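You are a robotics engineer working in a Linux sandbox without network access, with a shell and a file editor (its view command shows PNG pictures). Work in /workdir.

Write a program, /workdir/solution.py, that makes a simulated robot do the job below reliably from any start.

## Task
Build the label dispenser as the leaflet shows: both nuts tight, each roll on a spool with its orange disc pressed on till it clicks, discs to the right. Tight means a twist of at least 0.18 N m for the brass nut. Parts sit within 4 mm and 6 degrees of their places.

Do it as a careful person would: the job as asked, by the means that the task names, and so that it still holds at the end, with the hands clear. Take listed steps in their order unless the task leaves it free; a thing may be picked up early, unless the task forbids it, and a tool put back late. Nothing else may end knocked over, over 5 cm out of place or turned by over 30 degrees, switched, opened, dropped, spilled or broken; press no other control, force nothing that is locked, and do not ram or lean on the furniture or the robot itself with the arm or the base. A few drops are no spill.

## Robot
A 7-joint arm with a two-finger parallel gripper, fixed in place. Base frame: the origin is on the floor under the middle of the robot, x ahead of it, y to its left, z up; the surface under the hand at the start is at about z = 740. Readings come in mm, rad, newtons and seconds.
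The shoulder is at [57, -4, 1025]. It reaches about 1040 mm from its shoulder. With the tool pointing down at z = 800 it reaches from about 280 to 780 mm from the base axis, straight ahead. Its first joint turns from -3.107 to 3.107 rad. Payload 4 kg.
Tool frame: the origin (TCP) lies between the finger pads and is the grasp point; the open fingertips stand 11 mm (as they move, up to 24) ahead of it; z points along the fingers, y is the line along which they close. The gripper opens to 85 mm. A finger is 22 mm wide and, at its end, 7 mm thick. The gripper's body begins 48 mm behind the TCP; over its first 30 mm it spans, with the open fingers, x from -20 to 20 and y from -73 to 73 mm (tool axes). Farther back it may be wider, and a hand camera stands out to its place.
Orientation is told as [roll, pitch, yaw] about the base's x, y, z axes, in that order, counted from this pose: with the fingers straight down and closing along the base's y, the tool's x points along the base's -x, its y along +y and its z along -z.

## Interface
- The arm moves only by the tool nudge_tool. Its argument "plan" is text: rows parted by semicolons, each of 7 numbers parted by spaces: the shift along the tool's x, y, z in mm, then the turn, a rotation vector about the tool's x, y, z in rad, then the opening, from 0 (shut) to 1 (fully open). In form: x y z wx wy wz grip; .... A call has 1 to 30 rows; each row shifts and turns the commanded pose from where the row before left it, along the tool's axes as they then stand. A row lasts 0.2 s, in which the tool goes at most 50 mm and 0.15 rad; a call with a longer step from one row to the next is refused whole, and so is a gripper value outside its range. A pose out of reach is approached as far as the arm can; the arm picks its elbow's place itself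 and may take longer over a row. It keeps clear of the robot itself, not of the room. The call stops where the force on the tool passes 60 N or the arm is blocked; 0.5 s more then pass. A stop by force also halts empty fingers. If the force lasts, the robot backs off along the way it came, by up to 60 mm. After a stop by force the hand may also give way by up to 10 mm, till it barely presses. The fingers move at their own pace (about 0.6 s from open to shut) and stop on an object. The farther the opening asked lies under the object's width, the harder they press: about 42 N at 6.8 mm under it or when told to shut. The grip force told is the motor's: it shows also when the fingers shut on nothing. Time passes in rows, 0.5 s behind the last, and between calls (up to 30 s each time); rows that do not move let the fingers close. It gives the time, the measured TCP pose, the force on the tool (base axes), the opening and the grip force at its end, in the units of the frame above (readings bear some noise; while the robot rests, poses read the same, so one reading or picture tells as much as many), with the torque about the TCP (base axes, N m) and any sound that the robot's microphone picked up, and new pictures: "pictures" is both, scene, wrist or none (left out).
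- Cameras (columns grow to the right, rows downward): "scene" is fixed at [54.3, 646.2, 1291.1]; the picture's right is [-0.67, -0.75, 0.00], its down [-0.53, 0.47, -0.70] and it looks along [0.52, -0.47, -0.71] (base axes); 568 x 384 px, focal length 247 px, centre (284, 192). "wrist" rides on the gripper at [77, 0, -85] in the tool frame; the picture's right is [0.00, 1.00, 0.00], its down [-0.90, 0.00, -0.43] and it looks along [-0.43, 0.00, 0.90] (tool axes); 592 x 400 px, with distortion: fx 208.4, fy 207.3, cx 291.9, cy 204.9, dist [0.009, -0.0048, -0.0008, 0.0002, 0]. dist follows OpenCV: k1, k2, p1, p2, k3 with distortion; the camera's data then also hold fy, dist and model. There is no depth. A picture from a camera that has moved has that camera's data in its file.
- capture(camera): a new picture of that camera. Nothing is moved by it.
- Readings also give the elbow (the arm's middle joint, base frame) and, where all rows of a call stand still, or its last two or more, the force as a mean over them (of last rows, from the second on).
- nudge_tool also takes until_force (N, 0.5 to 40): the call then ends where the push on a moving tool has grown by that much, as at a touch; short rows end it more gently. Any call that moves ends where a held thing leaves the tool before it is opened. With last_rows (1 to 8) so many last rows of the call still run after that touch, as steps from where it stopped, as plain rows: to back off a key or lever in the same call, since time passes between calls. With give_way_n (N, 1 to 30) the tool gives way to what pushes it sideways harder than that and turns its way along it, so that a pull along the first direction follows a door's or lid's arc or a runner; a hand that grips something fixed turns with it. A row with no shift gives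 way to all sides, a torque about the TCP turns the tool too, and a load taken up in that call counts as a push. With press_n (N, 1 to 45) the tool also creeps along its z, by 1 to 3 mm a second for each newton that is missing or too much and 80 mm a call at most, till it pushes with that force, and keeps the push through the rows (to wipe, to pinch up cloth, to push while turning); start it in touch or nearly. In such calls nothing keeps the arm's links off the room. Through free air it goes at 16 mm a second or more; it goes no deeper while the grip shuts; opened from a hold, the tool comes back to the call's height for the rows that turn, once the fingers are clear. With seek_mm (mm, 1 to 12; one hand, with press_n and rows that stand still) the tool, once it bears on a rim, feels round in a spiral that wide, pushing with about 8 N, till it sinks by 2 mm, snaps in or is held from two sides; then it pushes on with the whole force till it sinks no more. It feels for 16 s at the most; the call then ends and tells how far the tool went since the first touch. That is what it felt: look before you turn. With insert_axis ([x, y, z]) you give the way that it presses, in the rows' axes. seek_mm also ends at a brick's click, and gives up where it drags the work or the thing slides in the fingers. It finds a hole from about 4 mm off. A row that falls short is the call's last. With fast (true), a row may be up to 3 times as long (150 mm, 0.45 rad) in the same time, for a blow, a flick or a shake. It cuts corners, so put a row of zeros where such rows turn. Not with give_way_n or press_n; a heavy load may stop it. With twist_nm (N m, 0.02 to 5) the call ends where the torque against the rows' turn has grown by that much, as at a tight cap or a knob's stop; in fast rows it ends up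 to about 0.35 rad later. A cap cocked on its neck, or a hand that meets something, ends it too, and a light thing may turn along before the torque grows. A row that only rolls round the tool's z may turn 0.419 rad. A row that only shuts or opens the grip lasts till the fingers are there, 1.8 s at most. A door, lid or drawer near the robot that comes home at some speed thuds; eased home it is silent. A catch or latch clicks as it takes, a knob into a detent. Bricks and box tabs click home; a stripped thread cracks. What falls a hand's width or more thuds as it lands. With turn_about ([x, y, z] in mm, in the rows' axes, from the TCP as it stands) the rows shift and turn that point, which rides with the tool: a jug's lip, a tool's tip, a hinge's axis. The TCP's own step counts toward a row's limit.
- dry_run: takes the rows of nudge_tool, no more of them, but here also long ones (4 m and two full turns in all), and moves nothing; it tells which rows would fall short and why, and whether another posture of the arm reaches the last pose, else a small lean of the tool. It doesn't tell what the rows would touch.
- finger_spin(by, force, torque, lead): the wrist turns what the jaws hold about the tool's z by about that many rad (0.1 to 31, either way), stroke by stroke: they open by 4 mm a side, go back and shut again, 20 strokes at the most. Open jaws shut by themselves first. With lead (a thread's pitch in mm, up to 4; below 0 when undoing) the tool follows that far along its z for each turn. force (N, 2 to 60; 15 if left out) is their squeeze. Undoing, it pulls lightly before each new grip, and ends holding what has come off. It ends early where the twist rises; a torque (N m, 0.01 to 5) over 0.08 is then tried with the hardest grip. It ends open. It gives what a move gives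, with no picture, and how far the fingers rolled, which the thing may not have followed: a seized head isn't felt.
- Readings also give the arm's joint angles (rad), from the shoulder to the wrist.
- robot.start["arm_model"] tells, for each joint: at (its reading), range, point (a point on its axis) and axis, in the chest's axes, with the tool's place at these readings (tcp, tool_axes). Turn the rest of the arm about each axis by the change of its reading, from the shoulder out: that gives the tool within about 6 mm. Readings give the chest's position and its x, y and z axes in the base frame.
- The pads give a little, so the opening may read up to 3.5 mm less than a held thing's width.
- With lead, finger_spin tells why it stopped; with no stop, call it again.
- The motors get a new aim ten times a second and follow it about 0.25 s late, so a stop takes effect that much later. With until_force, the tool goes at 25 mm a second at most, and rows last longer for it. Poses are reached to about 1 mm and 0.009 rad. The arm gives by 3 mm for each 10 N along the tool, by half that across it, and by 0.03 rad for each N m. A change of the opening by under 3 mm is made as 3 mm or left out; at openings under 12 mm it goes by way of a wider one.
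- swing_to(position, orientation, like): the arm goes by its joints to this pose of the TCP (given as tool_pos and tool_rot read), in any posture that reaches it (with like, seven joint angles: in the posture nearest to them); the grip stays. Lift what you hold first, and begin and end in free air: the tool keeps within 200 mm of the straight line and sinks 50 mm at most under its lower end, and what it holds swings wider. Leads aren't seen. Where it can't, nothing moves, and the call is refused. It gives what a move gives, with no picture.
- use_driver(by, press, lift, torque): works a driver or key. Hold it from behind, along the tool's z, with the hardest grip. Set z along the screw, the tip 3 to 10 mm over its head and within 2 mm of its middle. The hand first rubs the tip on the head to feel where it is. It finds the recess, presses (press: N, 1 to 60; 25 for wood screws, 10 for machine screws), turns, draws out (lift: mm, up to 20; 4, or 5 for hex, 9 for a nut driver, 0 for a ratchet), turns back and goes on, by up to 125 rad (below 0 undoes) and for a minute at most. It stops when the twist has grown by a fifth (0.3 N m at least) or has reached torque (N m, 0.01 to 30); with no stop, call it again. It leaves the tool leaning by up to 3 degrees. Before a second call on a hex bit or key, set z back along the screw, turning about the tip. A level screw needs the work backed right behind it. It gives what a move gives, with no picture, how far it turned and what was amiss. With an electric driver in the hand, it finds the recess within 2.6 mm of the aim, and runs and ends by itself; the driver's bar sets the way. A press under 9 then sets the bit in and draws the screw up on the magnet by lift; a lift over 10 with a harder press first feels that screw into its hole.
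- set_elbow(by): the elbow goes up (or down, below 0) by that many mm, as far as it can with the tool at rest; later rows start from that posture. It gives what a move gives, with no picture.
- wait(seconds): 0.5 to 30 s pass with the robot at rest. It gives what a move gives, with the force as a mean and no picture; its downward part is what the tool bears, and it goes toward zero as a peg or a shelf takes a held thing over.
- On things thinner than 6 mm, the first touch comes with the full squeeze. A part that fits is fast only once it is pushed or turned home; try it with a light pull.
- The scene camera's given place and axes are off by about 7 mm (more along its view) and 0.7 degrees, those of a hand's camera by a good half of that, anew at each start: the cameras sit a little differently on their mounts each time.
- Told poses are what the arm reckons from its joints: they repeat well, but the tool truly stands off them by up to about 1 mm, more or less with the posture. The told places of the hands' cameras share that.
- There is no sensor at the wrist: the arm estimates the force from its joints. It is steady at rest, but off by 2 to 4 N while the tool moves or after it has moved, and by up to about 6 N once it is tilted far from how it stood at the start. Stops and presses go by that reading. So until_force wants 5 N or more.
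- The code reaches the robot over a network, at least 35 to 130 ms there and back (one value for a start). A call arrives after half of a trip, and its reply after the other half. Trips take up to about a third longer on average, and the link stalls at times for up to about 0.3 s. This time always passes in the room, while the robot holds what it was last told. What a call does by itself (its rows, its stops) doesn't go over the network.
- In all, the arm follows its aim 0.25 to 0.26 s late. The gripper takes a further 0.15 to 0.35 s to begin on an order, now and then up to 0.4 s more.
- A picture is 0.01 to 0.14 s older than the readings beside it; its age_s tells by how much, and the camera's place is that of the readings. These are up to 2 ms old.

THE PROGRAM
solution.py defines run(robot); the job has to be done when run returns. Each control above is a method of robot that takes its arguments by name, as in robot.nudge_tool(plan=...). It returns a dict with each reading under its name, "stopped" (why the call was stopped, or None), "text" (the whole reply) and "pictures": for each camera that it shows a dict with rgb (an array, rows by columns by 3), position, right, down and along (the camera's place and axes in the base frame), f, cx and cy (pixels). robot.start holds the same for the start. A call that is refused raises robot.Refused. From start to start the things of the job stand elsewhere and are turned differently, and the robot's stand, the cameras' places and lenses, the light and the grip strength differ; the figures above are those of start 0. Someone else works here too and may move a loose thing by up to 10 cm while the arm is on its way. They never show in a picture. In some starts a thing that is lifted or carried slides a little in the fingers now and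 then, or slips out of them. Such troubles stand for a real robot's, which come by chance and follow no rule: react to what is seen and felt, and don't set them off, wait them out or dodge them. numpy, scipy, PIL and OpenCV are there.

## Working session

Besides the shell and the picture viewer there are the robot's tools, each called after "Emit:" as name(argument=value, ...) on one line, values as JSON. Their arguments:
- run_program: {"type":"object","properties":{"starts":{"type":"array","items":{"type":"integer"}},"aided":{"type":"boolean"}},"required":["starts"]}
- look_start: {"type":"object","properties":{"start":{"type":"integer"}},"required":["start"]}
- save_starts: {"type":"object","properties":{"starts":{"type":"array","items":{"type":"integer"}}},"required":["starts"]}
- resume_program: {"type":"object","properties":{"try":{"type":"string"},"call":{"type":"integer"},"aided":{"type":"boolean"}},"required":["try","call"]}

Start 0 reads:
clock: 0.0
tool_pos: [542.8, -17.4, 1002.5]
tool_rot: [0.0, 0.0, 0.0]
force: [0.0, 0.0, 0.0]
wrist_torque: [0.0, 0.0, 0.0]
gripper_width: 85.1
grasp_force: 0.1
joint angles: [-0.698, 0.874, -1.45, 1.391, 0.866, 1.595, 2.484]
elbow: [297.0, -213.0, 1299.8]
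chest position: [-0.0, 0.1, 1024.8]
chest axes: [[1.0, 0.0, 0.0], [0.0, 1.0, 0.0], [0.0, 0.0, 1.0]]
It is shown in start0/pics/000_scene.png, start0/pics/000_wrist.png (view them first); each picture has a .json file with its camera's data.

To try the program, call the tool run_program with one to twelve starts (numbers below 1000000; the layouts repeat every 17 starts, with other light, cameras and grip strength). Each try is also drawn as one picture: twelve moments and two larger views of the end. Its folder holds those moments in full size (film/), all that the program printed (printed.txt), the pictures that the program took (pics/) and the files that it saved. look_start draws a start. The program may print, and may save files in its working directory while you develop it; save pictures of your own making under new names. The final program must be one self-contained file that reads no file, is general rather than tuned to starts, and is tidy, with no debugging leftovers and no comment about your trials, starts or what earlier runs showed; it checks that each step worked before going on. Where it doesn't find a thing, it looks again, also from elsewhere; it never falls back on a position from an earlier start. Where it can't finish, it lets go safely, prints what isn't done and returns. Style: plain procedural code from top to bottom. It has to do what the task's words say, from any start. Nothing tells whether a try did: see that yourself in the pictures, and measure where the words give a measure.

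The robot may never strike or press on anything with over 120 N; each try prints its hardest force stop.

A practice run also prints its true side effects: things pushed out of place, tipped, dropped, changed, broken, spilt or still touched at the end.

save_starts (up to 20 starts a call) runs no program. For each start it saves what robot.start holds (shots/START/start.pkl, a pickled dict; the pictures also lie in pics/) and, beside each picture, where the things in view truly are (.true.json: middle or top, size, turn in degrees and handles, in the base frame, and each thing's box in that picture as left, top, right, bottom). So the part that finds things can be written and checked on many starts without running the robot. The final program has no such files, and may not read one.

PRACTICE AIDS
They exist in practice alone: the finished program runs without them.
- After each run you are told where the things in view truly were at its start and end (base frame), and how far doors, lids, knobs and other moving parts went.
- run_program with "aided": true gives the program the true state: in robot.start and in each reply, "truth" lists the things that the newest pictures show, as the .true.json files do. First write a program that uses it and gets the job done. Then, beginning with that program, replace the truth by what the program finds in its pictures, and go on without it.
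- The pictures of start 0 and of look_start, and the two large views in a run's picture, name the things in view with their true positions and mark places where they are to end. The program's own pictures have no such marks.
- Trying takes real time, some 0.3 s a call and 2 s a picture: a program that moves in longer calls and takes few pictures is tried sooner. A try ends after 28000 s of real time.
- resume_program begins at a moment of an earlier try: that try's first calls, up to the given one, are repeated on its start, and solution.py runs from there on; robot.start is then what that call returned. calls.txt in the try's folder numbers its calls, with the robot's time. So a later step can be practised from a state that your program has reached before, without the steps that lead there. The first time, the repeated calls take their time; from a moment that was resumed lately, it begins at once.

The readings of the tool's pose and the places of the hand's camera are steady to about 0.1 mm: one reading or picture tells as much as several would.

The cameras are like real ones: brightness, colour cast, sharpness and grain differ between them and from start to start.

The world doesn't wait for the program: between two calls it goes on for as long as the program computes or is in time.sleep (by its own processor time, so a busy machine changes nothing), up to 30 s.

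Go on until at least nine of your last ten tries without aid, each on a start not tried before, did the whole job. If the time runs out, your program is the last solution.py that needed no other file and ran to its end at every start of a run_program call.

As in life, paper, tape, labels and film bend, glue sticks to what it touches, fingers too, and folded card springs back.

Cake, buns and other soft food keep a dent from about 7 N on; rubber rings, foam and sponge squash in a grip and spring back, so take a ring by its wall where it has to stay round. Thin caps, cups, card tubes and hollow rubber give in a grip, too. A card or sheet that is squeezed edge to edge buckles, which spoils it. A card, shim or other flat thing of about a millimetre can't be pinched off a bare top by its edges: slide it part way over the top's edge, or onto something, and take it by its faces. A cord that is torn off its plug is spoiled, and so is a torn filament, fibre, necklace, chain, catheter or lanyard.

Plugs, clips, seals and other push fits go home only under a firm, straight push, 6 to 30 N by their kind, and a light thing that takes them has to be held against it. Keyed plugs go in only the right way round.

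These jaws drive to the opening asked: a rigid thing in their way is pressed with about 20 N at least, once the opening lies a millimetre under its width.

```bash
cd /workdir && ls -laR . | head -50 && cat start0/pics/*.json
```

```text
.:
total 16
drwxr-xr-x  4 agent agent 4096 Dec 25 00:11 .
drwxr-xr-x 22 root  root  4096 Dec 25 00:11 ..
drwxr-xr-x  2 agent agent 4096 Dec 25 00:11 pics
drwxr-xr-x  3 agent agent 4096 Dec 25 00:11 start0

./pics:
total 8
drwxr-xr-x 2 agent agent 4096 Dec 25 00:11 .
drwxr-xr-x 4 agent agent 4096 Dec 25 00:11 ..

./start0:
total 12
drwxr-xr-x 3 agent agent 4096 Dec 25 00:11 .
drwxr-xr-x 4 agent agent 4096 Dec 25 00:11 ..
drwxr-xr-x 2 agent agent 4096 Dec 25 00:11 pics

./start0/pics:
total 716
drwxr-xr-x 2 agent agent   4096 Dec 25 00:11 .
drwxr-xr-x 3 agent agent   4096 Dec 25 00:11 ..
-rw-r--r-- 1 agent agent    195 Jan  1  1970 000_scene.json
-rw-r--r-- 1 agent agent 323897 Jan  1  1970 000_scene.png
-rw-r--r-- 1 agent agent    269 Jan  1  1970 000_wrist.json
-rw-r--r-- 1 agent agent 387600 Jan  1  1970 000_wrist.png
{"position": [54.3, 646.2, 1291.1], "right": [-0.6654, -0.7465, 0.0], "down": [-0.5309, 0.4733, -0.703], "along": [0.5247, -0.4678, -0.7112], "f": 247.4, "cx": 284.0, "cy": 192.0, "age_s": 0.037}{"position": [466.5, -17.6, 1086.8], "right": [-0.0007, 1.0, 0.002], "down": [0.9019, -0.0002, 0.432], "along": [0.432, 0.0021, -0.9019], "f": 208.4, "cx": 291.9, "cy": 204.9, "fy": 207.3, "dist": [0.009, -0.0048, -0.0008, 0.0002, 0], "model": "radial", "age_s": 0.022}
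```

View /workdir/start0/pics/000_scene.png

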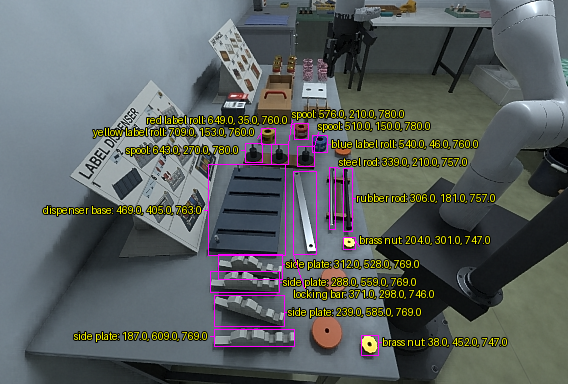

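View /workdir/start0/pics/000_wrist.png

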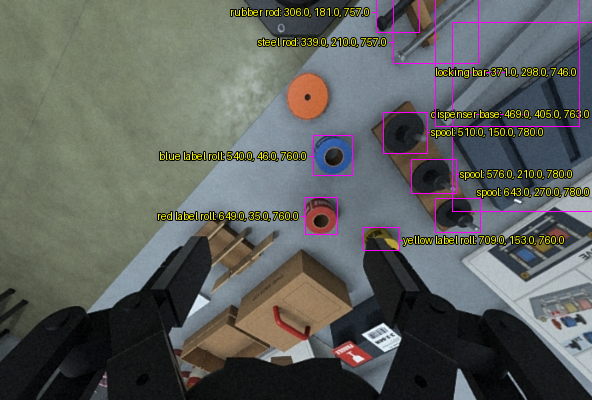

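Emit:
save_starts(starts=[0,1,2,3,4,5,6,7,8,9,10,11,12,13,14,15,16])

```text
shots/0: start.pkl, pics/000_scene.true.json, pics/000_wrist.true.json
shots/1: start.pkl, pics/000_scene.true.json, pics/000_wrist.true.json
shots/2: start.pkl, pics/000_scene.true.json, pics/000_wrist.true.json
shots/3: start.pkl, pics/000_scene.true.json, pics/000_wrist.true.json
shots/4: start.pkl, pics/000_scene.true.json, pics/000_wrist.true.json
shots/5: start.pkl, pics/000_scene.true.json, pics/000_wrist.true.json
shots/6: start.pkl, pics/000_scene.true.json, pics/000_wrist.true.json
shots/7: start.pkl, pics/000_scene.true.json, pics/000_wrist.true.json
shots/8: start.pkl, pics/000_scene.true.json, pics/000_wrist.true.json
shots/9: start.pkl, pics/000_scene.true.json, pics/000_wrist.true.json
shots/10: start.pkl, pics/000_scene.true.json, pics/000_wrist.true.json
shots/11: start.pkl, pics/000_scene.true.json, pics/000_wrist.true.json
shots/12: start.pkl, pics/000_scene.true.json, pics/000_wrist.true.json
shots/13: start.pkl, pics/000_scene.true.json, pics/000_wrist.true.json
shots/14: start.pkl, pics/000_scene.true.json, pics/000_wrist.true.json
shots/15: start.pkl, pics/000_scene.true.json, pics/000_wrist.true.json
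shots/16: start.pkl, pics/000_scene.true.json, pics/000_wrist.true.json
```

Emit:
look_start(start=1)

```text
clock: 0.0
tool_pos: [169.3, 472.6, 1009.7]
tool_rot: [0.0, 0.0, 0.0]
force: [0.0, 0.0, 0.0]
wrist_torque: [0.0, 0.0, 0.0]
gripper_width: 85.2
grasp_force: 0.0
joint angles: [1.351, 0.449, 0.016, 1.395, -0.007, 1.299, 1.806]
elbow: [105.2, 176.9, 1404.0]
chest position: [0.0, 0.1, 1024.8]
chest axes: [[1.0, 0.0, 0.0], [0.0, 1.0, 0.0], [0.0, 0.0, 1.0]]
pictures: runs/002_start1/pics/000_scene.png, runs/002_start1/pics/000_wrist.png
```

```bash
cd /workdir && ls -R shots/0 runs && cat shots/0/pics/000_scene.true.json && python3 -c "
import pickle
d=pickle.load(open('shots/0/start.pkl','rb'))
for k,v in d.items():
    if k!='pictures': print(k,':',v)
print({k:{a:(b if a!='rgb' else b.shape) for a,b in v.items()} for k,v in d['pictures'].items()})
"; nproc; free -g; python3 -V; pip list 2>/dev/null
```

```text
runs:
002_start1

runs/002_start1:
pics

runs/002_start1/pics:
000_scene.json
000_scene.png
000_wrist.json
000_wrist.png

shots/0:
pics
start.pkl

shots/0/pics:
000_scene.json
000_scene.png
000_scene.true.json
000_wrist.json
000_wrist.png
000_wrist.true.json
{"time_s": 0.0, "things": [{"name": "dispenser base", "centre": [469.0, 405.0, 763.0], "size": [310.0, 170.0, 45.0], "yaw": -45.0, "tilt": 0, "foot_top_z": [740.0, 785.0], "box": [208, 164, 285, 255]}, {"name": "side plate", "centre": [187.0, 609.0, 769.0], "size": [14.0, 150.0, 58.0], "yaw": -41.0, "tilt": 0, "foot_top_z": [740.0, 798.0], "box": [214, 329, 294, 346]}, {"name": "side plate", "centre": [239.0, 585.0, 769.0], "size": [14.0, 150.0, 58.0], "yaw": -57.0, "tilt": 0, "foot_top_z": [740.0, 798.0], "box": [214, 295, 284, 326]}, {"name": "side plate", "centre": [288.0, 559.0, 769.0], "size": [14.0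, 150.0, 58.0], "yaw": -45.0, "tilt": 0, "foot_top_z": [740.0, 798.0], "box": [210, 271, 279, 292]}, {"name": "side plate", "centre": [312.0, 528.0, 769.0], "size": [14.0, 150.0, 58.0], "yaw": -52.0, "tilt": 0, "foot_top_z": [740.0, 798.0], "box": [218, 254, 282, 279]}, {"name": "locking bar", "centre": [371.0, 298.0, 746.0], "size": [304.0, 20.0, 12.0], "yaw": -36.0, "tilt": 0, "foot_top_z": [740.0, 752.0], "box": [293, 171, 316, 254]}, {"name": "steel rod", "centre": [339.0, 210.0, 757.0], "size": [16.0, 16.0, 238.0], "yaw": 41.0, "tilt": 90, "foot_top_z": [748.0, 766.0], "box": [329, 167, 335, 229]}, {"name": "rubber rod", "centre": [306.0, 181.0, 757.0], "size": [16.0, 16.0, 238.0], "yaw": 41.0, "tilt": 90, "foot_top_z": [748.0, 766.0], "box": [343, 168, 352, 231]}, {"name": "spool", "centre": [510.0, 150.0, 780.0], "size": [58.0, 58.0, 66.0], "yaw": -48.0, "tilt": 0, "foot_top_z": [747.0, 813.0], "box": [297, 146, 314, 166]}, {"name": "red label roll", "centre": [649.0, 35.0, 760.0], "size": [51.0, 51.0, 40.0], "yaw": 129.0, "tilt": 0, "foot_top_z": [740.0, 780.0], "box": [294, 123, 308, 139]}, {"name": "spool", "centre": [576.0, 210.0, 780.0], "size": [58.0, 58.0, 66.0], "yaw": -48.0, "tilt": 0, "foot_top_z": [747.0, 813.0], "box": [271, 144, 288, 164]}, {"name": "yellow label roll", "centre": [709.0, 153.0, 760.0], "size": [51.0, 51.0, 40.0], "yaw": 80.0, "tilt": 0, "foot_top_z": [740.0, 780.0], "box": [261, 128, 275, 144]}, {"name": "spool", "centre": [643.0, 270.0, 780.0], "size": [58.0, 58.0, 66.0], "yaw": -48.0, "tilt": 0, "foot_top_z": [747.0, 813.0], "box": [245, 143, 262, 162]}, {"name": "blue label roll", "centre": [540.0, 46.0, 760.0], "size": [51.0, 51.0, 40.0], "yaw": 162.0, "tilt": 0, "foot_top_z": [740.0, 780.0], "box": [312, 135, 327, 152]}, {"name":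 "brass nut", "centre": [38.0, 452.0, 747.0], "size": [29.0, 29.0, 15.0], "yaw": 39.0, "tilt": 0, "foot_top_z": [740.0, 755.0], "box": [361, 335, 378, 355]}, {"name": "brass nut", "centre": [204.0, 301.0, 747.0], "size": [29.0, 29.0, 15.0], "yaw": -89.0, "tilt": 0, "foot_top_z": [740.0, 755.0], "box": [343, 237, 355, 249]}]}stopped : None
text : clock: 0.0
tool_pos: [542.8, -17.4, 1002.5]
tool_rot: [0.0, 0.0, 0.0]
force: [0.0, 0.0, 0.0]
wrist_torque: [0.0, 0.0, 0.0]
gripper_width: 85.1
grasp_force: 0.1
joint angles: [-0.698, 0.874, -1.45, 1.391, 0.866, 1.595, 2.484]
elbow: [297.0, -213.0, 1299.8]
chest position: [-0.0, 0.1, 1024.8]
chest axes: [[1.0, 0.0, 0.0], [0.0, 1.0, 0.0], [0.0, 0.0, 1.0]]
clock : 0.0
tool_pos : [542.8, -17.4, 1002.5]
tool_rot : [0.0, 0.0, 0.0]
force : [0.0, 0.0, 0.0]
wrist_torque : [0.0, 0.0, 0.0]
gripper_width : 85.1
grasp_force : 0.1
joint angles : [-0.698, 0.874, -1.45, 1.391, 0.866, 1.595, 2.484]
elbow : [297.0, -213.0, 1299.8]
chest position : [-0.0, 0.1, 1024.8]
chest axes : [[1.0, 0.0, 0.0], [0.0, 1.0, 0.0], [0.0, 0.0, 1.0]]
arm_model : {'at': [-0.69778, 0.87441, -1.45037, 1.39068, 0.86568, 1.59453, 2.48343], 'range': [[-3.05433, 3.05433], [-2.19911, 2.19911], [-3.05433, 3.05433], [0.03491, 2.53073], [-3.05433, 3.05433], [-2.04204, 2.04204], [-3.05433, 3.05433]], 'point': [[60.0, 0.0, -128.4], [56.5, -4.1, 0.0], [176.1, -112.7, 134.9], [297.2, -213.2, 274.8], [459.4, -82.6, 284.7], [543.1, -17.7, 287.2], [543.0, -17.4, 119.8]], 'axis': [[0.0, 0.0, 1.0], [0.6425, 0.7663, 0.0], [-0.5879, 0.4929, -0.6415], [-0.4108, 0.5012, 0.7616], [-0.7909, -0.6114, -0.0242], [-0.6116, 0.7911, 0.0004], [-0.0002, -0.0007, 1.0]], 'slides': [False, False, False, False, False, False, False], 'tcp': [543.0, -17.3, -22.3], 'tool_axes': [[-1.0, 0.0001, -0.0002], [0.0001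, 1.0, 0.0007], [0.0002, 0.0007, -1.0]]}
{'scene': {'position': array([  54.3,  646.2, 1291.1]), 'right': array([-0.6654, -0.7465,  0.    ]), 'down': array([-0.5309,  0.4733, -0.703 ]), 'along': array([ 0.5247, -0.4678, -0.7112]), 'f': 247.4, 'cx': 284.0, 'cy': 192.0, 'age_s': 0.037, 'rgb': (384, 568, 3)}, 'wrist': {'position': array([ 466.5,  -17.6, 1086.8]), 'right': array([-7.e-04,  1.e+00,  2.e-03]), 'down': array([ 9.019e-01, -2.000e-04,  4.320e-01]), 'along': array([ 0.432 ,  0.0021, -0.9019]), 'f': 208.4, 'cx': 291.9, 'cy': 204.9, 'fy': 207.3, 'dist': array([ 0.009 , -0.0048, -0.0008,  0.0002,  0.    ]), 'model': 'radial', 'age_s': 0.022, 'rgb': (400, 592, 3)}}
2
               total        used        free      shared  buff/cache   available
Mem:               3           0           3           0           0           3
Swap:              0           0           0
Python 3.13.15
```

View /workdir/runs/002_start1/pics/000_scene.png

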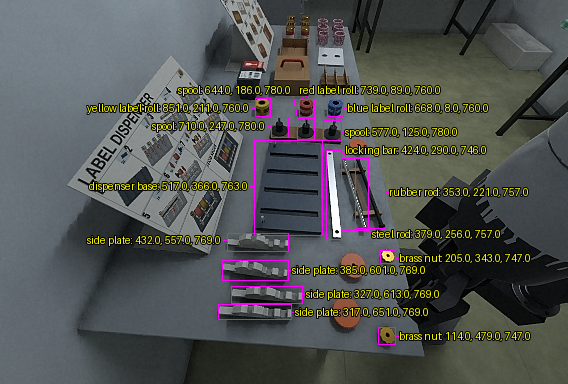

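View /workdir/runs/002_start1/pics/000_wrist.png

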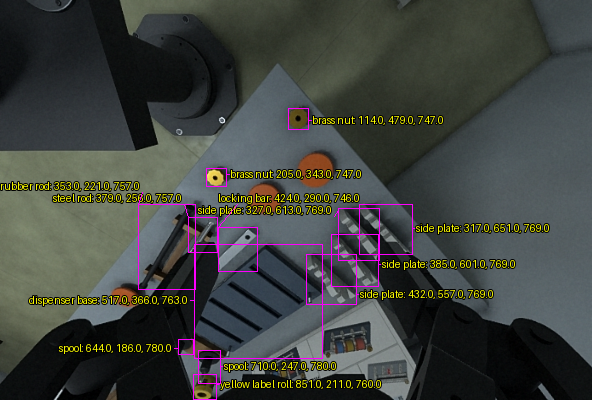

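```bash
cd /workdir && mkdir -p tmp && python3 -c "
import pickle,json,numpy as np,cv2
ims=[]
for s in range(17):
    d=pickle.load(open(f'shots/{s}/start.pkl','rb'))
    ims.append(d['pictures']['scene']['rgb'])
    p=d['pictures']['scene']
    print(s,d['tool_pos'],d['tool_rot'],d['joint angles'],d['chest position'],p['position'],p['along'],p['f'],p['rgb'].shape,d['pictures']['wrist']['f'],d['pictures']['wrist']['rgb'].shape)
    t=json.load(open(f'shots/{s}/pics/000_scene.true.json'))
    for th in t['things']:
        print('    ',th['name'],th['centre'],th['yaw'],th['tilt'], th['size'] if s==1 else '', {k:v for k,v in th.items() if k not in('name','centre','yaw','tilt','size','box','foot_top_z')})
ims.append(np.zeros_like(ims[0]))
for k in range(2):
    m=np.vstack([np.hstack(ims[k*9+r*3:k*9+r*3+3]) for r in range(3)])
    cv2.imwrite(f'tmp/all{k}.png',m[:,:,::-1])
"
```

```text
0 [542.8, -17.4, 1002.5] [0.0, 0.0, 0.0] [-0.698, 0.874, -1.45, 1.391, 0.866, 1.595, 2.484] [-0.0, 0.1, 1024.8] [  54.3  646.2 1291.1] [ 0.5247 -0.4678 -0.7112] 247.4 (384, 568, 3) 208.4 (400, 592, 3)
     dispenser base [469.0, 405.0, 763.0] -45.0 0  {}
     side plate [187.0, 609.0, 769.0] -41.0 0  {}
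     side plate [239.0, 585.0, 769.0] -57.0 0  {}
     side plate [288.0, 559.0, 769.0] -45.0 0  {}
     side plate [312.0, 528.0, 769.0] -52.0 0  {}
     locking bar [371.0, 298.0, 746.0] -36.0 0  {}
     steel rod [339.0, 210.0, 757.0] 41.0 90  {}
     rubber rod [306.0, 181.0, 757.0] 41.0 90  {}
     spool [510.0, 150.0, 780.0] -48.0 0  {}
     red label roll [649.0, 35.0, 760.0] 129.0 0  {}
     spool [576.0, 210.0, 780.0] -48.0 0  {}
     yellow label roll [709.0, 153.0, 760.0] 80.0 0  {}
     spool [643.0, 270.0, 780.0] -48.0 0  {}
     blue label roll [540.0, 46.0, 760.0] 162.0 0  {}
     brass nut [38.0, 452.0, 747.0] 39.0 0  {}
     brass nut [204.0, 301.0, 747.0] -89.0 0  {}
1 [169.3, 472.6, 1009.7] [0.0, 0.0, 0.0] [1.351, 0.449, 0.016, 1.395, -0.007, 1.299, 1.806] [0.0, 0.1, 1024.8] [ 223.6  646.8 1290.3] [ 0.4398 -0.3888 -0.8095] 229.1 (384, 568, 3) 208.4 (400, 592, 3)
     dispenser base [517.0, 366.0, 763.0] -46.0 0 [310.0, 170.0, 45.0] {}
     side plate [317.0, 651.0, 769.0] -45.0 0 [14.0, 150.0, 58.0] {}
     side plate [327.0, 613.0, 769.0] -46.0 0 [14.0, 150.0, 58.0] {}
     side plate [385.0, 601.0, 769.0] -49.0 0 [14.0, 150.0, 58.0] {}
     side plate [432.0, 557.0, 769.0] -46.0 0 [14.0, 150.0, 58.0] {}
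     locking bar [424.0, 290.0, 746.0] -44.0 0 [304.0, 20.0, 12.0] {}
     steel rod [379.0, 256.0, 757.0] 53.0 90 [16.0, 16.0, 238.0] {}
     rubber rod [353.0, 221.0, 757.0] 53.0 90 [16.0, 16.0, 238.0] {}
     spool [577.0, 125.0, 780.0] -48.0 0 [58.0, 58.0, 66.0] {}
     red label roll [739.0, 89.0, 760.0] -30.0 0 [51.0, 51.0, 40.0] {}
     spool [644.0, 186.0, 780.0] -48.0 0 [58.0, 58.0, 66.0] {}
     yellow label roll [851.0, 211.0, 760.0] 51.0 0 [51.0, 51.0, 40.0] {}
     spool [710.0, 247.0, 780.0] -48.0 0 [58.0, 58.0, 66.0] {}
     blue label roll [668.0, 8.0, 760.0] 160.0 0 [51.0, 51.0, 40.0] {}
     brass nut [114.0, 479.0, 747.0] 139.0 0 [29.0, 29.0, 15.0] {}
     brass nut [205.0, 343.0, 747.0] -55.0 0 [29.0, 29.0, 15.0] {}
2 [414.0, 158.8, 1089.6] [-0.002, 0.0, -0.002] [-0.176, 0.262, -0.785, 1.494, 0.187, 1.463, 2.529] [-0.1, -0.1, 1024.8] [ 221.1  645.9 1449.9] [ 0.1434 -0.4913 -0.8591] 232.6 (384, 568, 3) 208.4 (400, 592, 3)
     dispenser base [570.0, 412.0, 763.0] -45.0 0  {}
     side plate [328.0, 686.0, 769.0] -35.0 0  {}
     side plate [349.0, 628.0, 769.0] -40.0 0  {}
     side plate [406.0, 601.0, 769.0] -42.0 0  {}
     side plate [442.0, 586.0, 769.0] -45.0 0  {}
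     locking bar [473.0, 309.0, 746.0] -39.0 0  {}
     steel rod [395.0, 281.0, 757.0] 47.0 90  {}
     rubber rod [365.0, 248.0, 757.0] 47.0 90  {}
     spool [608.0, 160.0, 780.0] -45.0 0  {}
     red label roll [811.0, 95.0, 760.0] -53.0 0  {}
     spool [672.0, 223.0, 780.0] -45.0 0  {}
     yellow label roll [869.0, 269.0, 760.0] -58.0 0  {}
     spool [735.0, 287.0, 780.0] -45.0 0  {}
     blue label roll [685.0, -13.0, 760.0] -104.0 0  {}
     brass nut [198.0, 489.0, 747.0] -18.0 0  {}
     brass nut [204.0, 391.0, 747.0] 147.0 0  {}
3 [440.9, 132.5, 1037.6] [0.0, -0.001, 0.0] [-0.405, 0.428, -1.079, 1.583, 0.384, 1.361, 2.424] [-0.0, 0.1, 1024.9] [ 221.9  646.9 1450.1] [ 0.2408 -0.3828 -0.8919] 234.3 (384, 568, 3) 208.4 (400, 592, 3)
     dispenser base [445.0, 470.0, 763.0] -43.0 0  {}
     side plate [227.0, 711.0, 769.0] -39.0 0  {}
     side plate [240.0, 657.0, 769.0] -47.0 0  {}
     side plate [307.0, 644.0, 769.0] -44.0 0  {}
     side plate [317.0, 603.0, 769.0] -47.0 0  {}
     locking bar [358.0, 389.0, 746.0] -44.0 0  {}
     steel rod [320.0, 297.0, 757.0] 53.0 90  {}
     rubber rod [293.0, 262.0, 757.0] 53.0 90  {}
     spool [480.0, 203.0, 780.0] -47.0 0  {}
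     red label roll [628.0, 145.0, 760.0] 76.0 0  {}
     spool [546.0, 264.0, 780.0] -47.0 0  {}
     yellow label roll [752.0, 173.0, 760.0] -76.0 0  {}
     spool [660.0, 299.0, 774.0] 91.0 20  {}
     blue label roll [523.0, 77.0, 760.0] -66.0 0  {}
     brass nut [68.0, 553.0, 747.0] -122.0 0  {}
     brass nut [141.0, 384.0, 747.0] -173.0 0  {}
4 [537.1, 19.6, 1008.1] [0.0, 0.0, 0.0] [-0.581, 0.695, -1.164, 1.401, 0.634, 1.45, 2.573] [-0.1, 0.0, 1024.8] [ 401.2  497.7 1449.7] [ 0.1447 -0.2771 -0.9499] 209.2 (384, 568, 3) 208.4 (400, 592, 3)
     dispenser base [473.0, 342.0, 763.0] -44.0 0  {}
     side plate [262.0, 626.0, 769.0] -47.0 0  {}
     side plate [285.0, 573.0, 769.0] -62.0 0  {}
     side plate [348.0, 561.0, 769.0] -45.0 0  {}
     side plate [352.0, 502.0, 769.0] -57.0 0  {}
     locking bar [366.0, 241.0, 746.0] -47.0 0  {}
     steel rod [331.0, 203.0, 757.0] 41.0 90  {}
     rubber rod [298.0, 174.0, 757.0] 41.0 90  {}
     spool [559.0, 67.0, 774.0] 39.0 21  {}
     red label roll [722.0, 18.0, 760.0] 155.0 0  {}
     spool [625.0, 131.0, 773.0] -67.0 19  {}
     yellow label roll [789.0, 193.0, 760.0] -159.0 0  {}
     spool [652.0, 236.0, 780.0] -44.0 0  {}
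     blue label roll [602.0, -41.0, 760.0] -137.0 0  {}
     brass nut [95.0, 402.0, 747.0] 95.0 0  {}
     brass nut [170.0, 326.0, 747.0] -134.0 0  {}
5 [404.9, 191.1, 1022.2] [-0.002, 0.0, 0.002] [0.016, 0.295, -0.641, 1.653, 0.185, 1.255, 2.449] [0.0, 0.1, 1024.8] [ 221.7  646.2 1289.9] [ 0.2047 -0.4591 -0.8645] 190.3 (384, 568, 3) 208.4 (400, 592, 3)
     dispenser base [522.0, 472.0, 763.0] -39.0 0  {}
     side plate [299.0, 698.0, 769.0] -48.0 0  {}
     side plate [343.0, 678.0, 769.0] -43.0 0  {}
     side plate [361.0, 633.0, 769.0] -47.0 0  {}
     side plate [388.0, 603.0, 769.0] -47.0 0  {}
     locking bar [403.0, 373.0, 746.0] -41.0 0  {}
     steel rod [361.0, 337.0, 757.0] 49.0 90  {}
     rubber rod [332.0, 304.0, 757.0] 49.0 90  {}
     spool [602.0, 218.0, 780.0] -41.0 0  {}
     red label roll [762.0, 188.0, 760.0] -57.0 0  {}
     spool [660.0, 286.0, 780.0] -41.0 0  {}
     yellow label roll [856.0, 358.0, 760.0] -43.0 0  {}
     spool [719.0, 354.0, 780.0] -41.0 0  {}
     blue label roll [725.0, 112.0, 760.0] 35.0 0  {}
     brass nut [158.0, 539.0, 747.0] 132.0 0  {}
     brass nut [187.0, 435.0, 747.0] -46.0 0  {}
6 [488.0, 172.8, 1033.5] [0.0, -0.002, 0.0] [-0.038, 0.457, -0.661, 1.408, 0.281, 1.368, 2.513] [-0.0, 0.1, 1024.8] [ 219.9  498.4 1288.9] [-0.0056 -0.1919 -0.9814] 190.3 (384, 568, 3) 208.4 (400, 592, 3)
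     dispenser base [381.0, 451.0, 763.0] -43.0 0  {}
     side plate [132.0, 703.0, 769.0] -36.0 0  {}
     side plate [205.0, 695.0, 769.0] -58.0 0  {}
     side plate [204.0, 623.0, 769.0] -47.0 0  {}
     side plate [231.0, 568.0, 769.0] -44.0 0  {}
     locking bar [298.0, 359.0, 746.0] -45.0 0  {}
     steel rod [260.0, 300.0, 757.0] 49.0 90  {}
     rubber rod [231.0, 267.0, 757.0] 49.0 90  {}
     spool [426.0, 206.0, 780.0] -46.0 0  {}
     red label roll [648.0, 136.0, 760.0] 141.0 0  {}
     spool [491.0, 268.0, 780.0] -46.0 0  {}
     yellow label roll [732.0, 355.0, 760.0] 100.0 0  {}
     spool [556.0, 331.0, 780.0] -46.0 0  {}
     blue label roll [490.0, 129.0, 760.0] 30.0 0  {}
     brass nut [-36.0, 536.0, 747.0] -56.0 0  {}
     brass nut [102.0, 411.0, 747.0] 15.0 0  {}
7 [541.6, -42.5, 980.0] [0.0, 0.0, 0.0] [0.389, 0.539, 0.777, 1.487, -0.386, 1.274, -2.712] [0.0, -0.1, 1024.7] [ 223.2 -646.  1451.1] [ 0.3923  0.49   -0.7784] 268.6 (384, 568, 3) 208.4 (400, 592, 3)
     dispenser base [550.0, 1.0, 763.0] -88.0 0  {}
     side plate [524.0, 338.0, 769.0] -89.0 0  {}
     side plate [524.0, 292.0, 769.0] -99.0 0  {}
     side plate [529.0, 250.0, 769.0] -90.0 0  {}
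     side plate [537.0, 201.0, 769.0] -83.0 0  {}
     locking bar [403.0, 10.0, 746.0] -91.0 0  {}
     steel rod [330.0, 27.0, 757.0] -6.0 90  {}
     rubber rod [287.0, 31.0, 757.0] -6.0 90  {}
     spool [437.0, -214.0, 780.0] -87.0 0  {}
     red label roll [448.0, -327.0, 760.0] 163.0 0  {}
     spool [527.0, -210.0, 780.0] -87.0 0  {}
     yellow label roll [721.0, -183.0, 760.0] -94.0 0  {}
     spool [596.0, -321.0, 773.0] 168.0 0  {}
     blue label roll [325.0, -360.0, 760.0] 103.0 0  {}
     brass nut [318.0, 294.0, 747.0] 121.0 0  {}
     brass nut [282.0, 234.0, 747.0] 131.0 0  {}
8 [101.6, 436.2, 1077.0] [0.0, 0.002, 0.0] [1.491, 0.304, 0.026, 1.393, -0.009, 1.445, 1.677] [0.1, 0.2, 1024.8] [ 398.6  499.3 1448.9] [-0.1707 -0.0922 -0.981 ] 211.5 (384, 568, 3) 208.4 (400, 592, 3)
     dispenser base [462.0, 382.0, 763.0] -46.0 0  {}
     side plate [266.0, 659.0, 769.0] -46.0 0  {}
     side plate [267.0, 600.0, 769.0] -46.0 0  {}
     side plate [276.0, 547.0, 769.0] -49.0 0  {}
     side plate [306.0, 521.0, 769.0] -44.0 0  {}
     locking bar [368.0, 295.0, 746.0] -43.0 0  {}
     steel rod [277.0, 270.0, 757.0] 45.0 90  {}
     rubber rod [246.0, 239.0, 757.0] 45.0 90  {}
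     spool [511.0, 135.0, 780.0] -46.0 0  {}
     red label roll [663.0, 110.0, 760.0] -21.0 0  {}
     spool [576.0, 198.0, 780.0] -46.0 0  {}
     yellow label roll [773.0, 191.0, 760.0] -82.0 0  {}
     spool [641.0, 260.0, 780.0] -46.0 0  {}
     blue label roll [638.0, 18.0, 760.0] 142.0 0  {}
     brass nut [66.0, 366.0, 747.0] -91.0 0  {}
     brass nut [146.0, 364.0, 747.0] -117.0 0  {}
9 [346.0, 302.6, 1046.9] [0.002, 0.0, 0.0] [0.801, 0.267, -0.01, 1.543, 0.002, 1.332, 2.332] [-0.0, 0.0, 1024.9] [ 226.1 -497.3 1452.2] [ 0.7539  0.3281 -0.5691] 190.3 (384, 568, 3) 208.4 (400, 592, 3)
     dispenser base [520.0, 49.0, 763.0] -92.0 0  {}
     side plate [534.0, 400.0, 769.0] -90.0 0  {}
     side plate [673.0, 337.0, 769.0] -96.0 0  {}
     side plate [538.0, 287.0, 769.0] -92.0 0  {}
     side plate [566.0, 241.0, 769.0] -94.0 0  {}
     locking bar [658.0, -20.0, 746.0] 89.0 0  {}
     steel rod [373.0, 117.0, 757.0] 4.0 90  {}
     rubber rod [329.0, 114.0, 757.0] 4.0 90  {}
     spool [390.0, -162.0, 780.0] -88.0 0  {}
     red label roll [525.0, -252.0, 760.0] -29.0 0  {}
     spool [480.0, -159.0, 780.0] -88.0 0  {}
     yellow label roll [689.0, -272.0, 760.0] 96.0 0  {}
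     spool [570.0, -157.0, 780.0] -88.0 0  {}
     blue label roll [428.0, -251.0, 760.0] -20.0 0  {}
     brass nut [304.0, 403.0, 747.0] -58.0 0  {}
     brass nut [266.0, 174.0, 747.0] -73.0 0  {}
10 [62.2, 455.7, 1008.8] [0.0, 0.0, 0.0] [1.532, 0.382, -0.044, 1.503, 0.017, 1.257, 1.564] [0.1, 0.0, 1024.9] [ 222.6  501.6 1449.8] [ 0.3187  0.1897 -0.9287] 190.3 (384, 568, 3) 208.4 (400, 592, 3)
     dispenser base [483.0, 493.0, 763.0] -51.0 0  {}
     side plate [307.0, 780.0, 769.0] -39.0 0  {}
     side plate [288.0, 704.0, 769.0] -46.0 0  {}
     side plate [297.0, 639.0, 769.0] -48.0 0  {}
     side plate [353.0, 639.0, 769.0] -47.0 0  {}
     locking bar [366.0, 378.0, 746.0] -43.0 0  {}
     steel rod [361.0, 314.0, 757.0] 42.0 90  {}
     rubber rod [329.0, 285.0, 757.0] 42.0 90  {}
     spool [537.0, 231.0, 780.0] -45.0 0  {}
     red label roll [711.0, 146.0, 760.0] -173.0 0  {}
     spool [724.0, 267.0, 773.0] -13.0 0  {}
     yellow label roll [805.0, 365.0, 760.0] -30.0 0  {}
     spool [700.0, 399.0, 774.0] -93.0 20  {}
     blue label roll [622.0, 85.0, 760.0] -93.0 0  {}
     brass nut [102.0, 591.0, 747.0] 159.0 0  {}
     brass nut [122.0, 508.0, 747.0] 146.0 0  {}
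11 [132.1, 440.5, 1073.4] [0.0, 0.0, 0.0] [1.463, 0.325, 0.084, 1.377, -0.026, 1.442, 1.761] [0.0, 0.1, 1024.8] [  52.1  648.8 1449.1] [ 0.2546 -0.1465 -0.9559] 212.7 (384, 568, 3) 208.4 (400, 592, 3)
     dispenser base [562.0, 438.0, 763.0] -43.0 0  {}
     side plate [350.0, 694.0, 769.0] -37.0 0  {}
     side plate [383.0, 653.0, 769.0] -46.0 0  {}
     side plate [377.0, 585.0, 769.0] -50.0 0  {}
     side plate [429.0, 575.0, 769.0] -43.0 0  {}
     locking bar [474.0, 317.0, 746.0] -43.0 0  {}
     steel rod [423.0, 281.0, 757.0] 37.0 90  {}
     rubber rod [388.0, 254.0, 757.0] 37.0 90  {}
     spool [623.0, 169.0, 780.0] -43.0 0  {}
     red label roll [784.0, 129.0, 760.0] 25.0 0  {}
     spool [685.0, 234.0, 780.0] -43.0 0  {}
     yellow label roll [817.0, 223.0, 760.0] -145.0 0  {}
     spool [747.0, 299.0, 780.0] -43.0 0  {}
     blue label roll [752.0, 31.0, 760.0] 130.0 0  {}
     brass nut [154.0, 488.0, 747.0] 89.0 0  {}
     brass nut [256.0, 378.0, 747.0] 22.0 0  {}
12 [229.1, 437.1, 992.2] [-0.002, -0.002, 0.002] [1.208, 0.424, 0.01, 1.492, -0.002, 1.227, 1.948] [0.0, -0.1, 1024.7] [ 399.2  647.4 1450.2] [-0.0961 -0.3156 -0.944 ] 216.0 (384, 568, 3) 208.4 (400, 592, 3)
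     dispenser base [372.0, 505.0, 763.0] -45.0 0  {}
     side plate [189.0, 828.0, 769.0] -51.0 0  {}
     side plate [174.0, 748.0, 769.0] -43.0 0  {}
     side plate [225.0, 712.0, 769.0] -52.0 0  {}
     side plate [250.0, 663.0, 769.0] -56.0 0  {}
     locking bar [263.0, 442.0, 746.0] -45.0 0  {}
     steel rod [218.0, 401.0, 757.0] 44.0 90  {}
     rubber rod [186.0, 371.0, 757.0] 44.0 90  {}
     spool [468.0, 204.0, 773.0] 173.0 0  {}
     red label roll [598.0, 261.0, 760.0] -57.0 0  {}
     spool [516.0, 348.0, 780.0] -50.0 0  {}
     yellow label roll [742.0, 362.0, 760.0] 23.0 0  {}
     spool [634.0, 425.0, 775.0] -54.0 23  {}
     blue label roll [566.0, 169.0, 760.0] -82.0 0  {}
     brass nut [37.0, 545.0, 747.0] -39.0 0  {}
     brass nut [75.0, 489.0, 747.0] 76.0 0  {}
13 [343.0, 374.6, 1021.8] [0.0, 0.0, 0.0] [0.845, 0.41, -0.115, 1.421, 0.047, 1.314, 2.18] [-0.1, 0.1, 1024.8] [ 398.8  646.2 1450.3] [-0.1448 -0.4685 -0.8715] 214.6 (384, 568, 3) 208.4 (400, 592, 3)
     dispenser base [536.0, 460.0, 763.0] -44.0 0  {}
     side plate [275.0, 690.0, 769.0] -43.0 0  {}
     side plate [319.0, 672.0, 769.0] -35.0 0  {}
     side plate [361.0, 626.0, 769.0] -42.0 0  {}
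     side plate [408.0, 605.0, 769.0] -53.0 0  {}
     locking bar [404.0, 422.0, 746.0] -45.0 0  {}
     steel rod [370.0, 331.0, 757.0] 51.0 90  {}
     rubber rod [342.0, 297.0, 757.0] 51.0 90  {}
     spool [570.0, 169.0, 780.0] -40.0 0  {}
     red label roll [729.0, 212.0, 760.0] 46.0 0  {}
     spool [628.0, 238.0, 780.0] -40.0 0  {}
     yellow label roll [819.0, 249.0, 760.0] -164.0 0  {}
     spool [808.0, 400.0, 773.0] 100.0 0  {}
     blue label roll [682.0, 121.0, 760.0] 28.0 0  {}
     brass nut [102.0, 517.0, 747.0] 135.0 0  {}
     brass nut [171.0, 437.0, 747.0] -3.0 0  {}
14 [15.4, 376.2, 1064.4] [0.0, 0.0, 0.0] [1.669, 0.171, -0.019, 1.611, 0.003, 1.361, 1.452] [-0.0, 0.1, 1024.9] [ 219.5  646.4 1449.6] [-0.059  -0.4347 -0.8986] 253.4 (384, 568, 3) 208.4 (400, 592, 3)
     dispenser base [432.0, 426.0, 763.0] -50.0 0  {}
     side plate [174.0, 678.0, 769.0] -45.0 0  {}
     side plate [222.0, 656.0, 769.0] -54.0 0  {}
     side plate [249.0, 604.0, 769.0] -52.0 0  {}
     side plate [305.0, 579.0, 769.0] -50.0 0  {}
     locking bar [309.0, 358.0, 746.0] -47.0 0  {}
     steel rod [275.0, 291.0, 757.0] 50.0 90  {}
     rubber rod [247.0, 258.0, 757.0] 50.0 90  {}
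     spool [475.0, 145.0, 780.0] -46.0 0  {}
     red label roll [655.0, 88.0, 760.0] 123.0 0  {}
     spool [539.0, 208.0, 780.0] -46.0 0  {}
     yellow label roll [680.0, 183.0, 760.0] -115.0 0  {}
     spool [604.0, 270.0, 780.0] -46.0 0  {}
     blue label roll [547.0, 95.0, 760.0] -66.0 0  {}
     brass nut [26.0, 514.0, 747.0] 130.0 0  {}
     brass nut [86.0, 424.0, 747.0] 96.0 0  {}
15 [356.2, 290.6, 1046.5] [0.0, 0.0, 0.0] [0.719, 0.267, -0.07, 1.546, 0.019, 1.33, 2.349] [0.1, -0.2, 1024.8] [ 401.2  499.  1449.4] [ 0.1558 -0.1198 -0.9805] 268.9 (384, 568, 3) 208.4 (400, 592, 3)
     dispenser base [507.0, 422.0, 763.0] -45.0 0  {}
     side plate [229.0, 654.0, 769.0] -46.0 0  {}
     side plate [301.0, 645.0, 769.0] -48.0 0  {}
     side plate [298.0, 573.0, 769.0] -40.0 0  {}
     side plate [356.0, 567.0, 769.0] -45.0 0  {}
     locking bar [409.0, 328.0, 746.0] -43.0 0  {}
     steel rod [328.0, 310.0, 757.0] 38.0 90  {}
     rubber rod [294.0, 283.0, 757.0] 38.0 90  {}
     spool [537.0, 160.0, 780.0] -45.0 0  {}
     red label roll [614.0, 61.0, 760.0] -39.0 0  {}
     spool [601.0, 223.0, 780.0] -45.0 0  {}
     yellow label roll [760.0, 202.0, 760.0] 144.0 0  {}
     spool [780.0, 376.0, 773.0] -42.0 0  {}
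     blue label roll [678.0, 143.0, 760.0] -46.0 0  {}
     brass nut [98.0, 495.0, 747.0] -142.0 0  {}
     brass nut [152.0, 389.0, 747.0] 145.0 0  {}
16 [502.0, 74.0, 1082.5] [0.0, 0.0, -0.002] [-0.485, 0.548, -1.152, 1.319, 0.497, 1.578, 2.541] [0.1, 0.1, 1024.8] [ 222.7  497.9 1449.5] [ 0.3279 -0.2647 -0.9069] 198.7 (384, 568, 3) 208.4 (400, 592, 3)
     dispenser base [413.0, 426.0, 763.0] -45.0 0  {}
     side plate [210.0, 695.0, 769.0] -48.0 0  {}
     side plate [236.0, 661.0, 769.0] -45.0 0  {}
     side plate [253.0, 613.0, 769.0] -40.0 0  {}
     side plate [266.0, 556.0, 769.0] -36.0 0  {}
     locking bar [299.0, 332.0, 746.0] 132.0 0  {}
     steel rod [238.0, 310.0, 757.0] 43.0 90  {}
     rubber rod [206.0, 279.0, 757.0] 43.0 90  {}
     spool [493.0, 188.0, 780.0] -52.0 0  {}
     red label roll [615.0, 80.0, 760.0] -130.0 0  {}
     spool [564.0, 243.0, 780.0] -52.0 0  {}
     yellow label roll [692.0, 232.0, 760.0] 78.0 0  {}
     spool [636.0, 298.0, 780.0] -52.0 0  {}
     blue label roll [520.0, -12.0, 760.0] 142.0 0  {}
     brass nut [6.0, 502.0, 747.0] 94.0 0  {}
     brass nut [71.0, 435.0, 747.0] 153.0 0  {}
```

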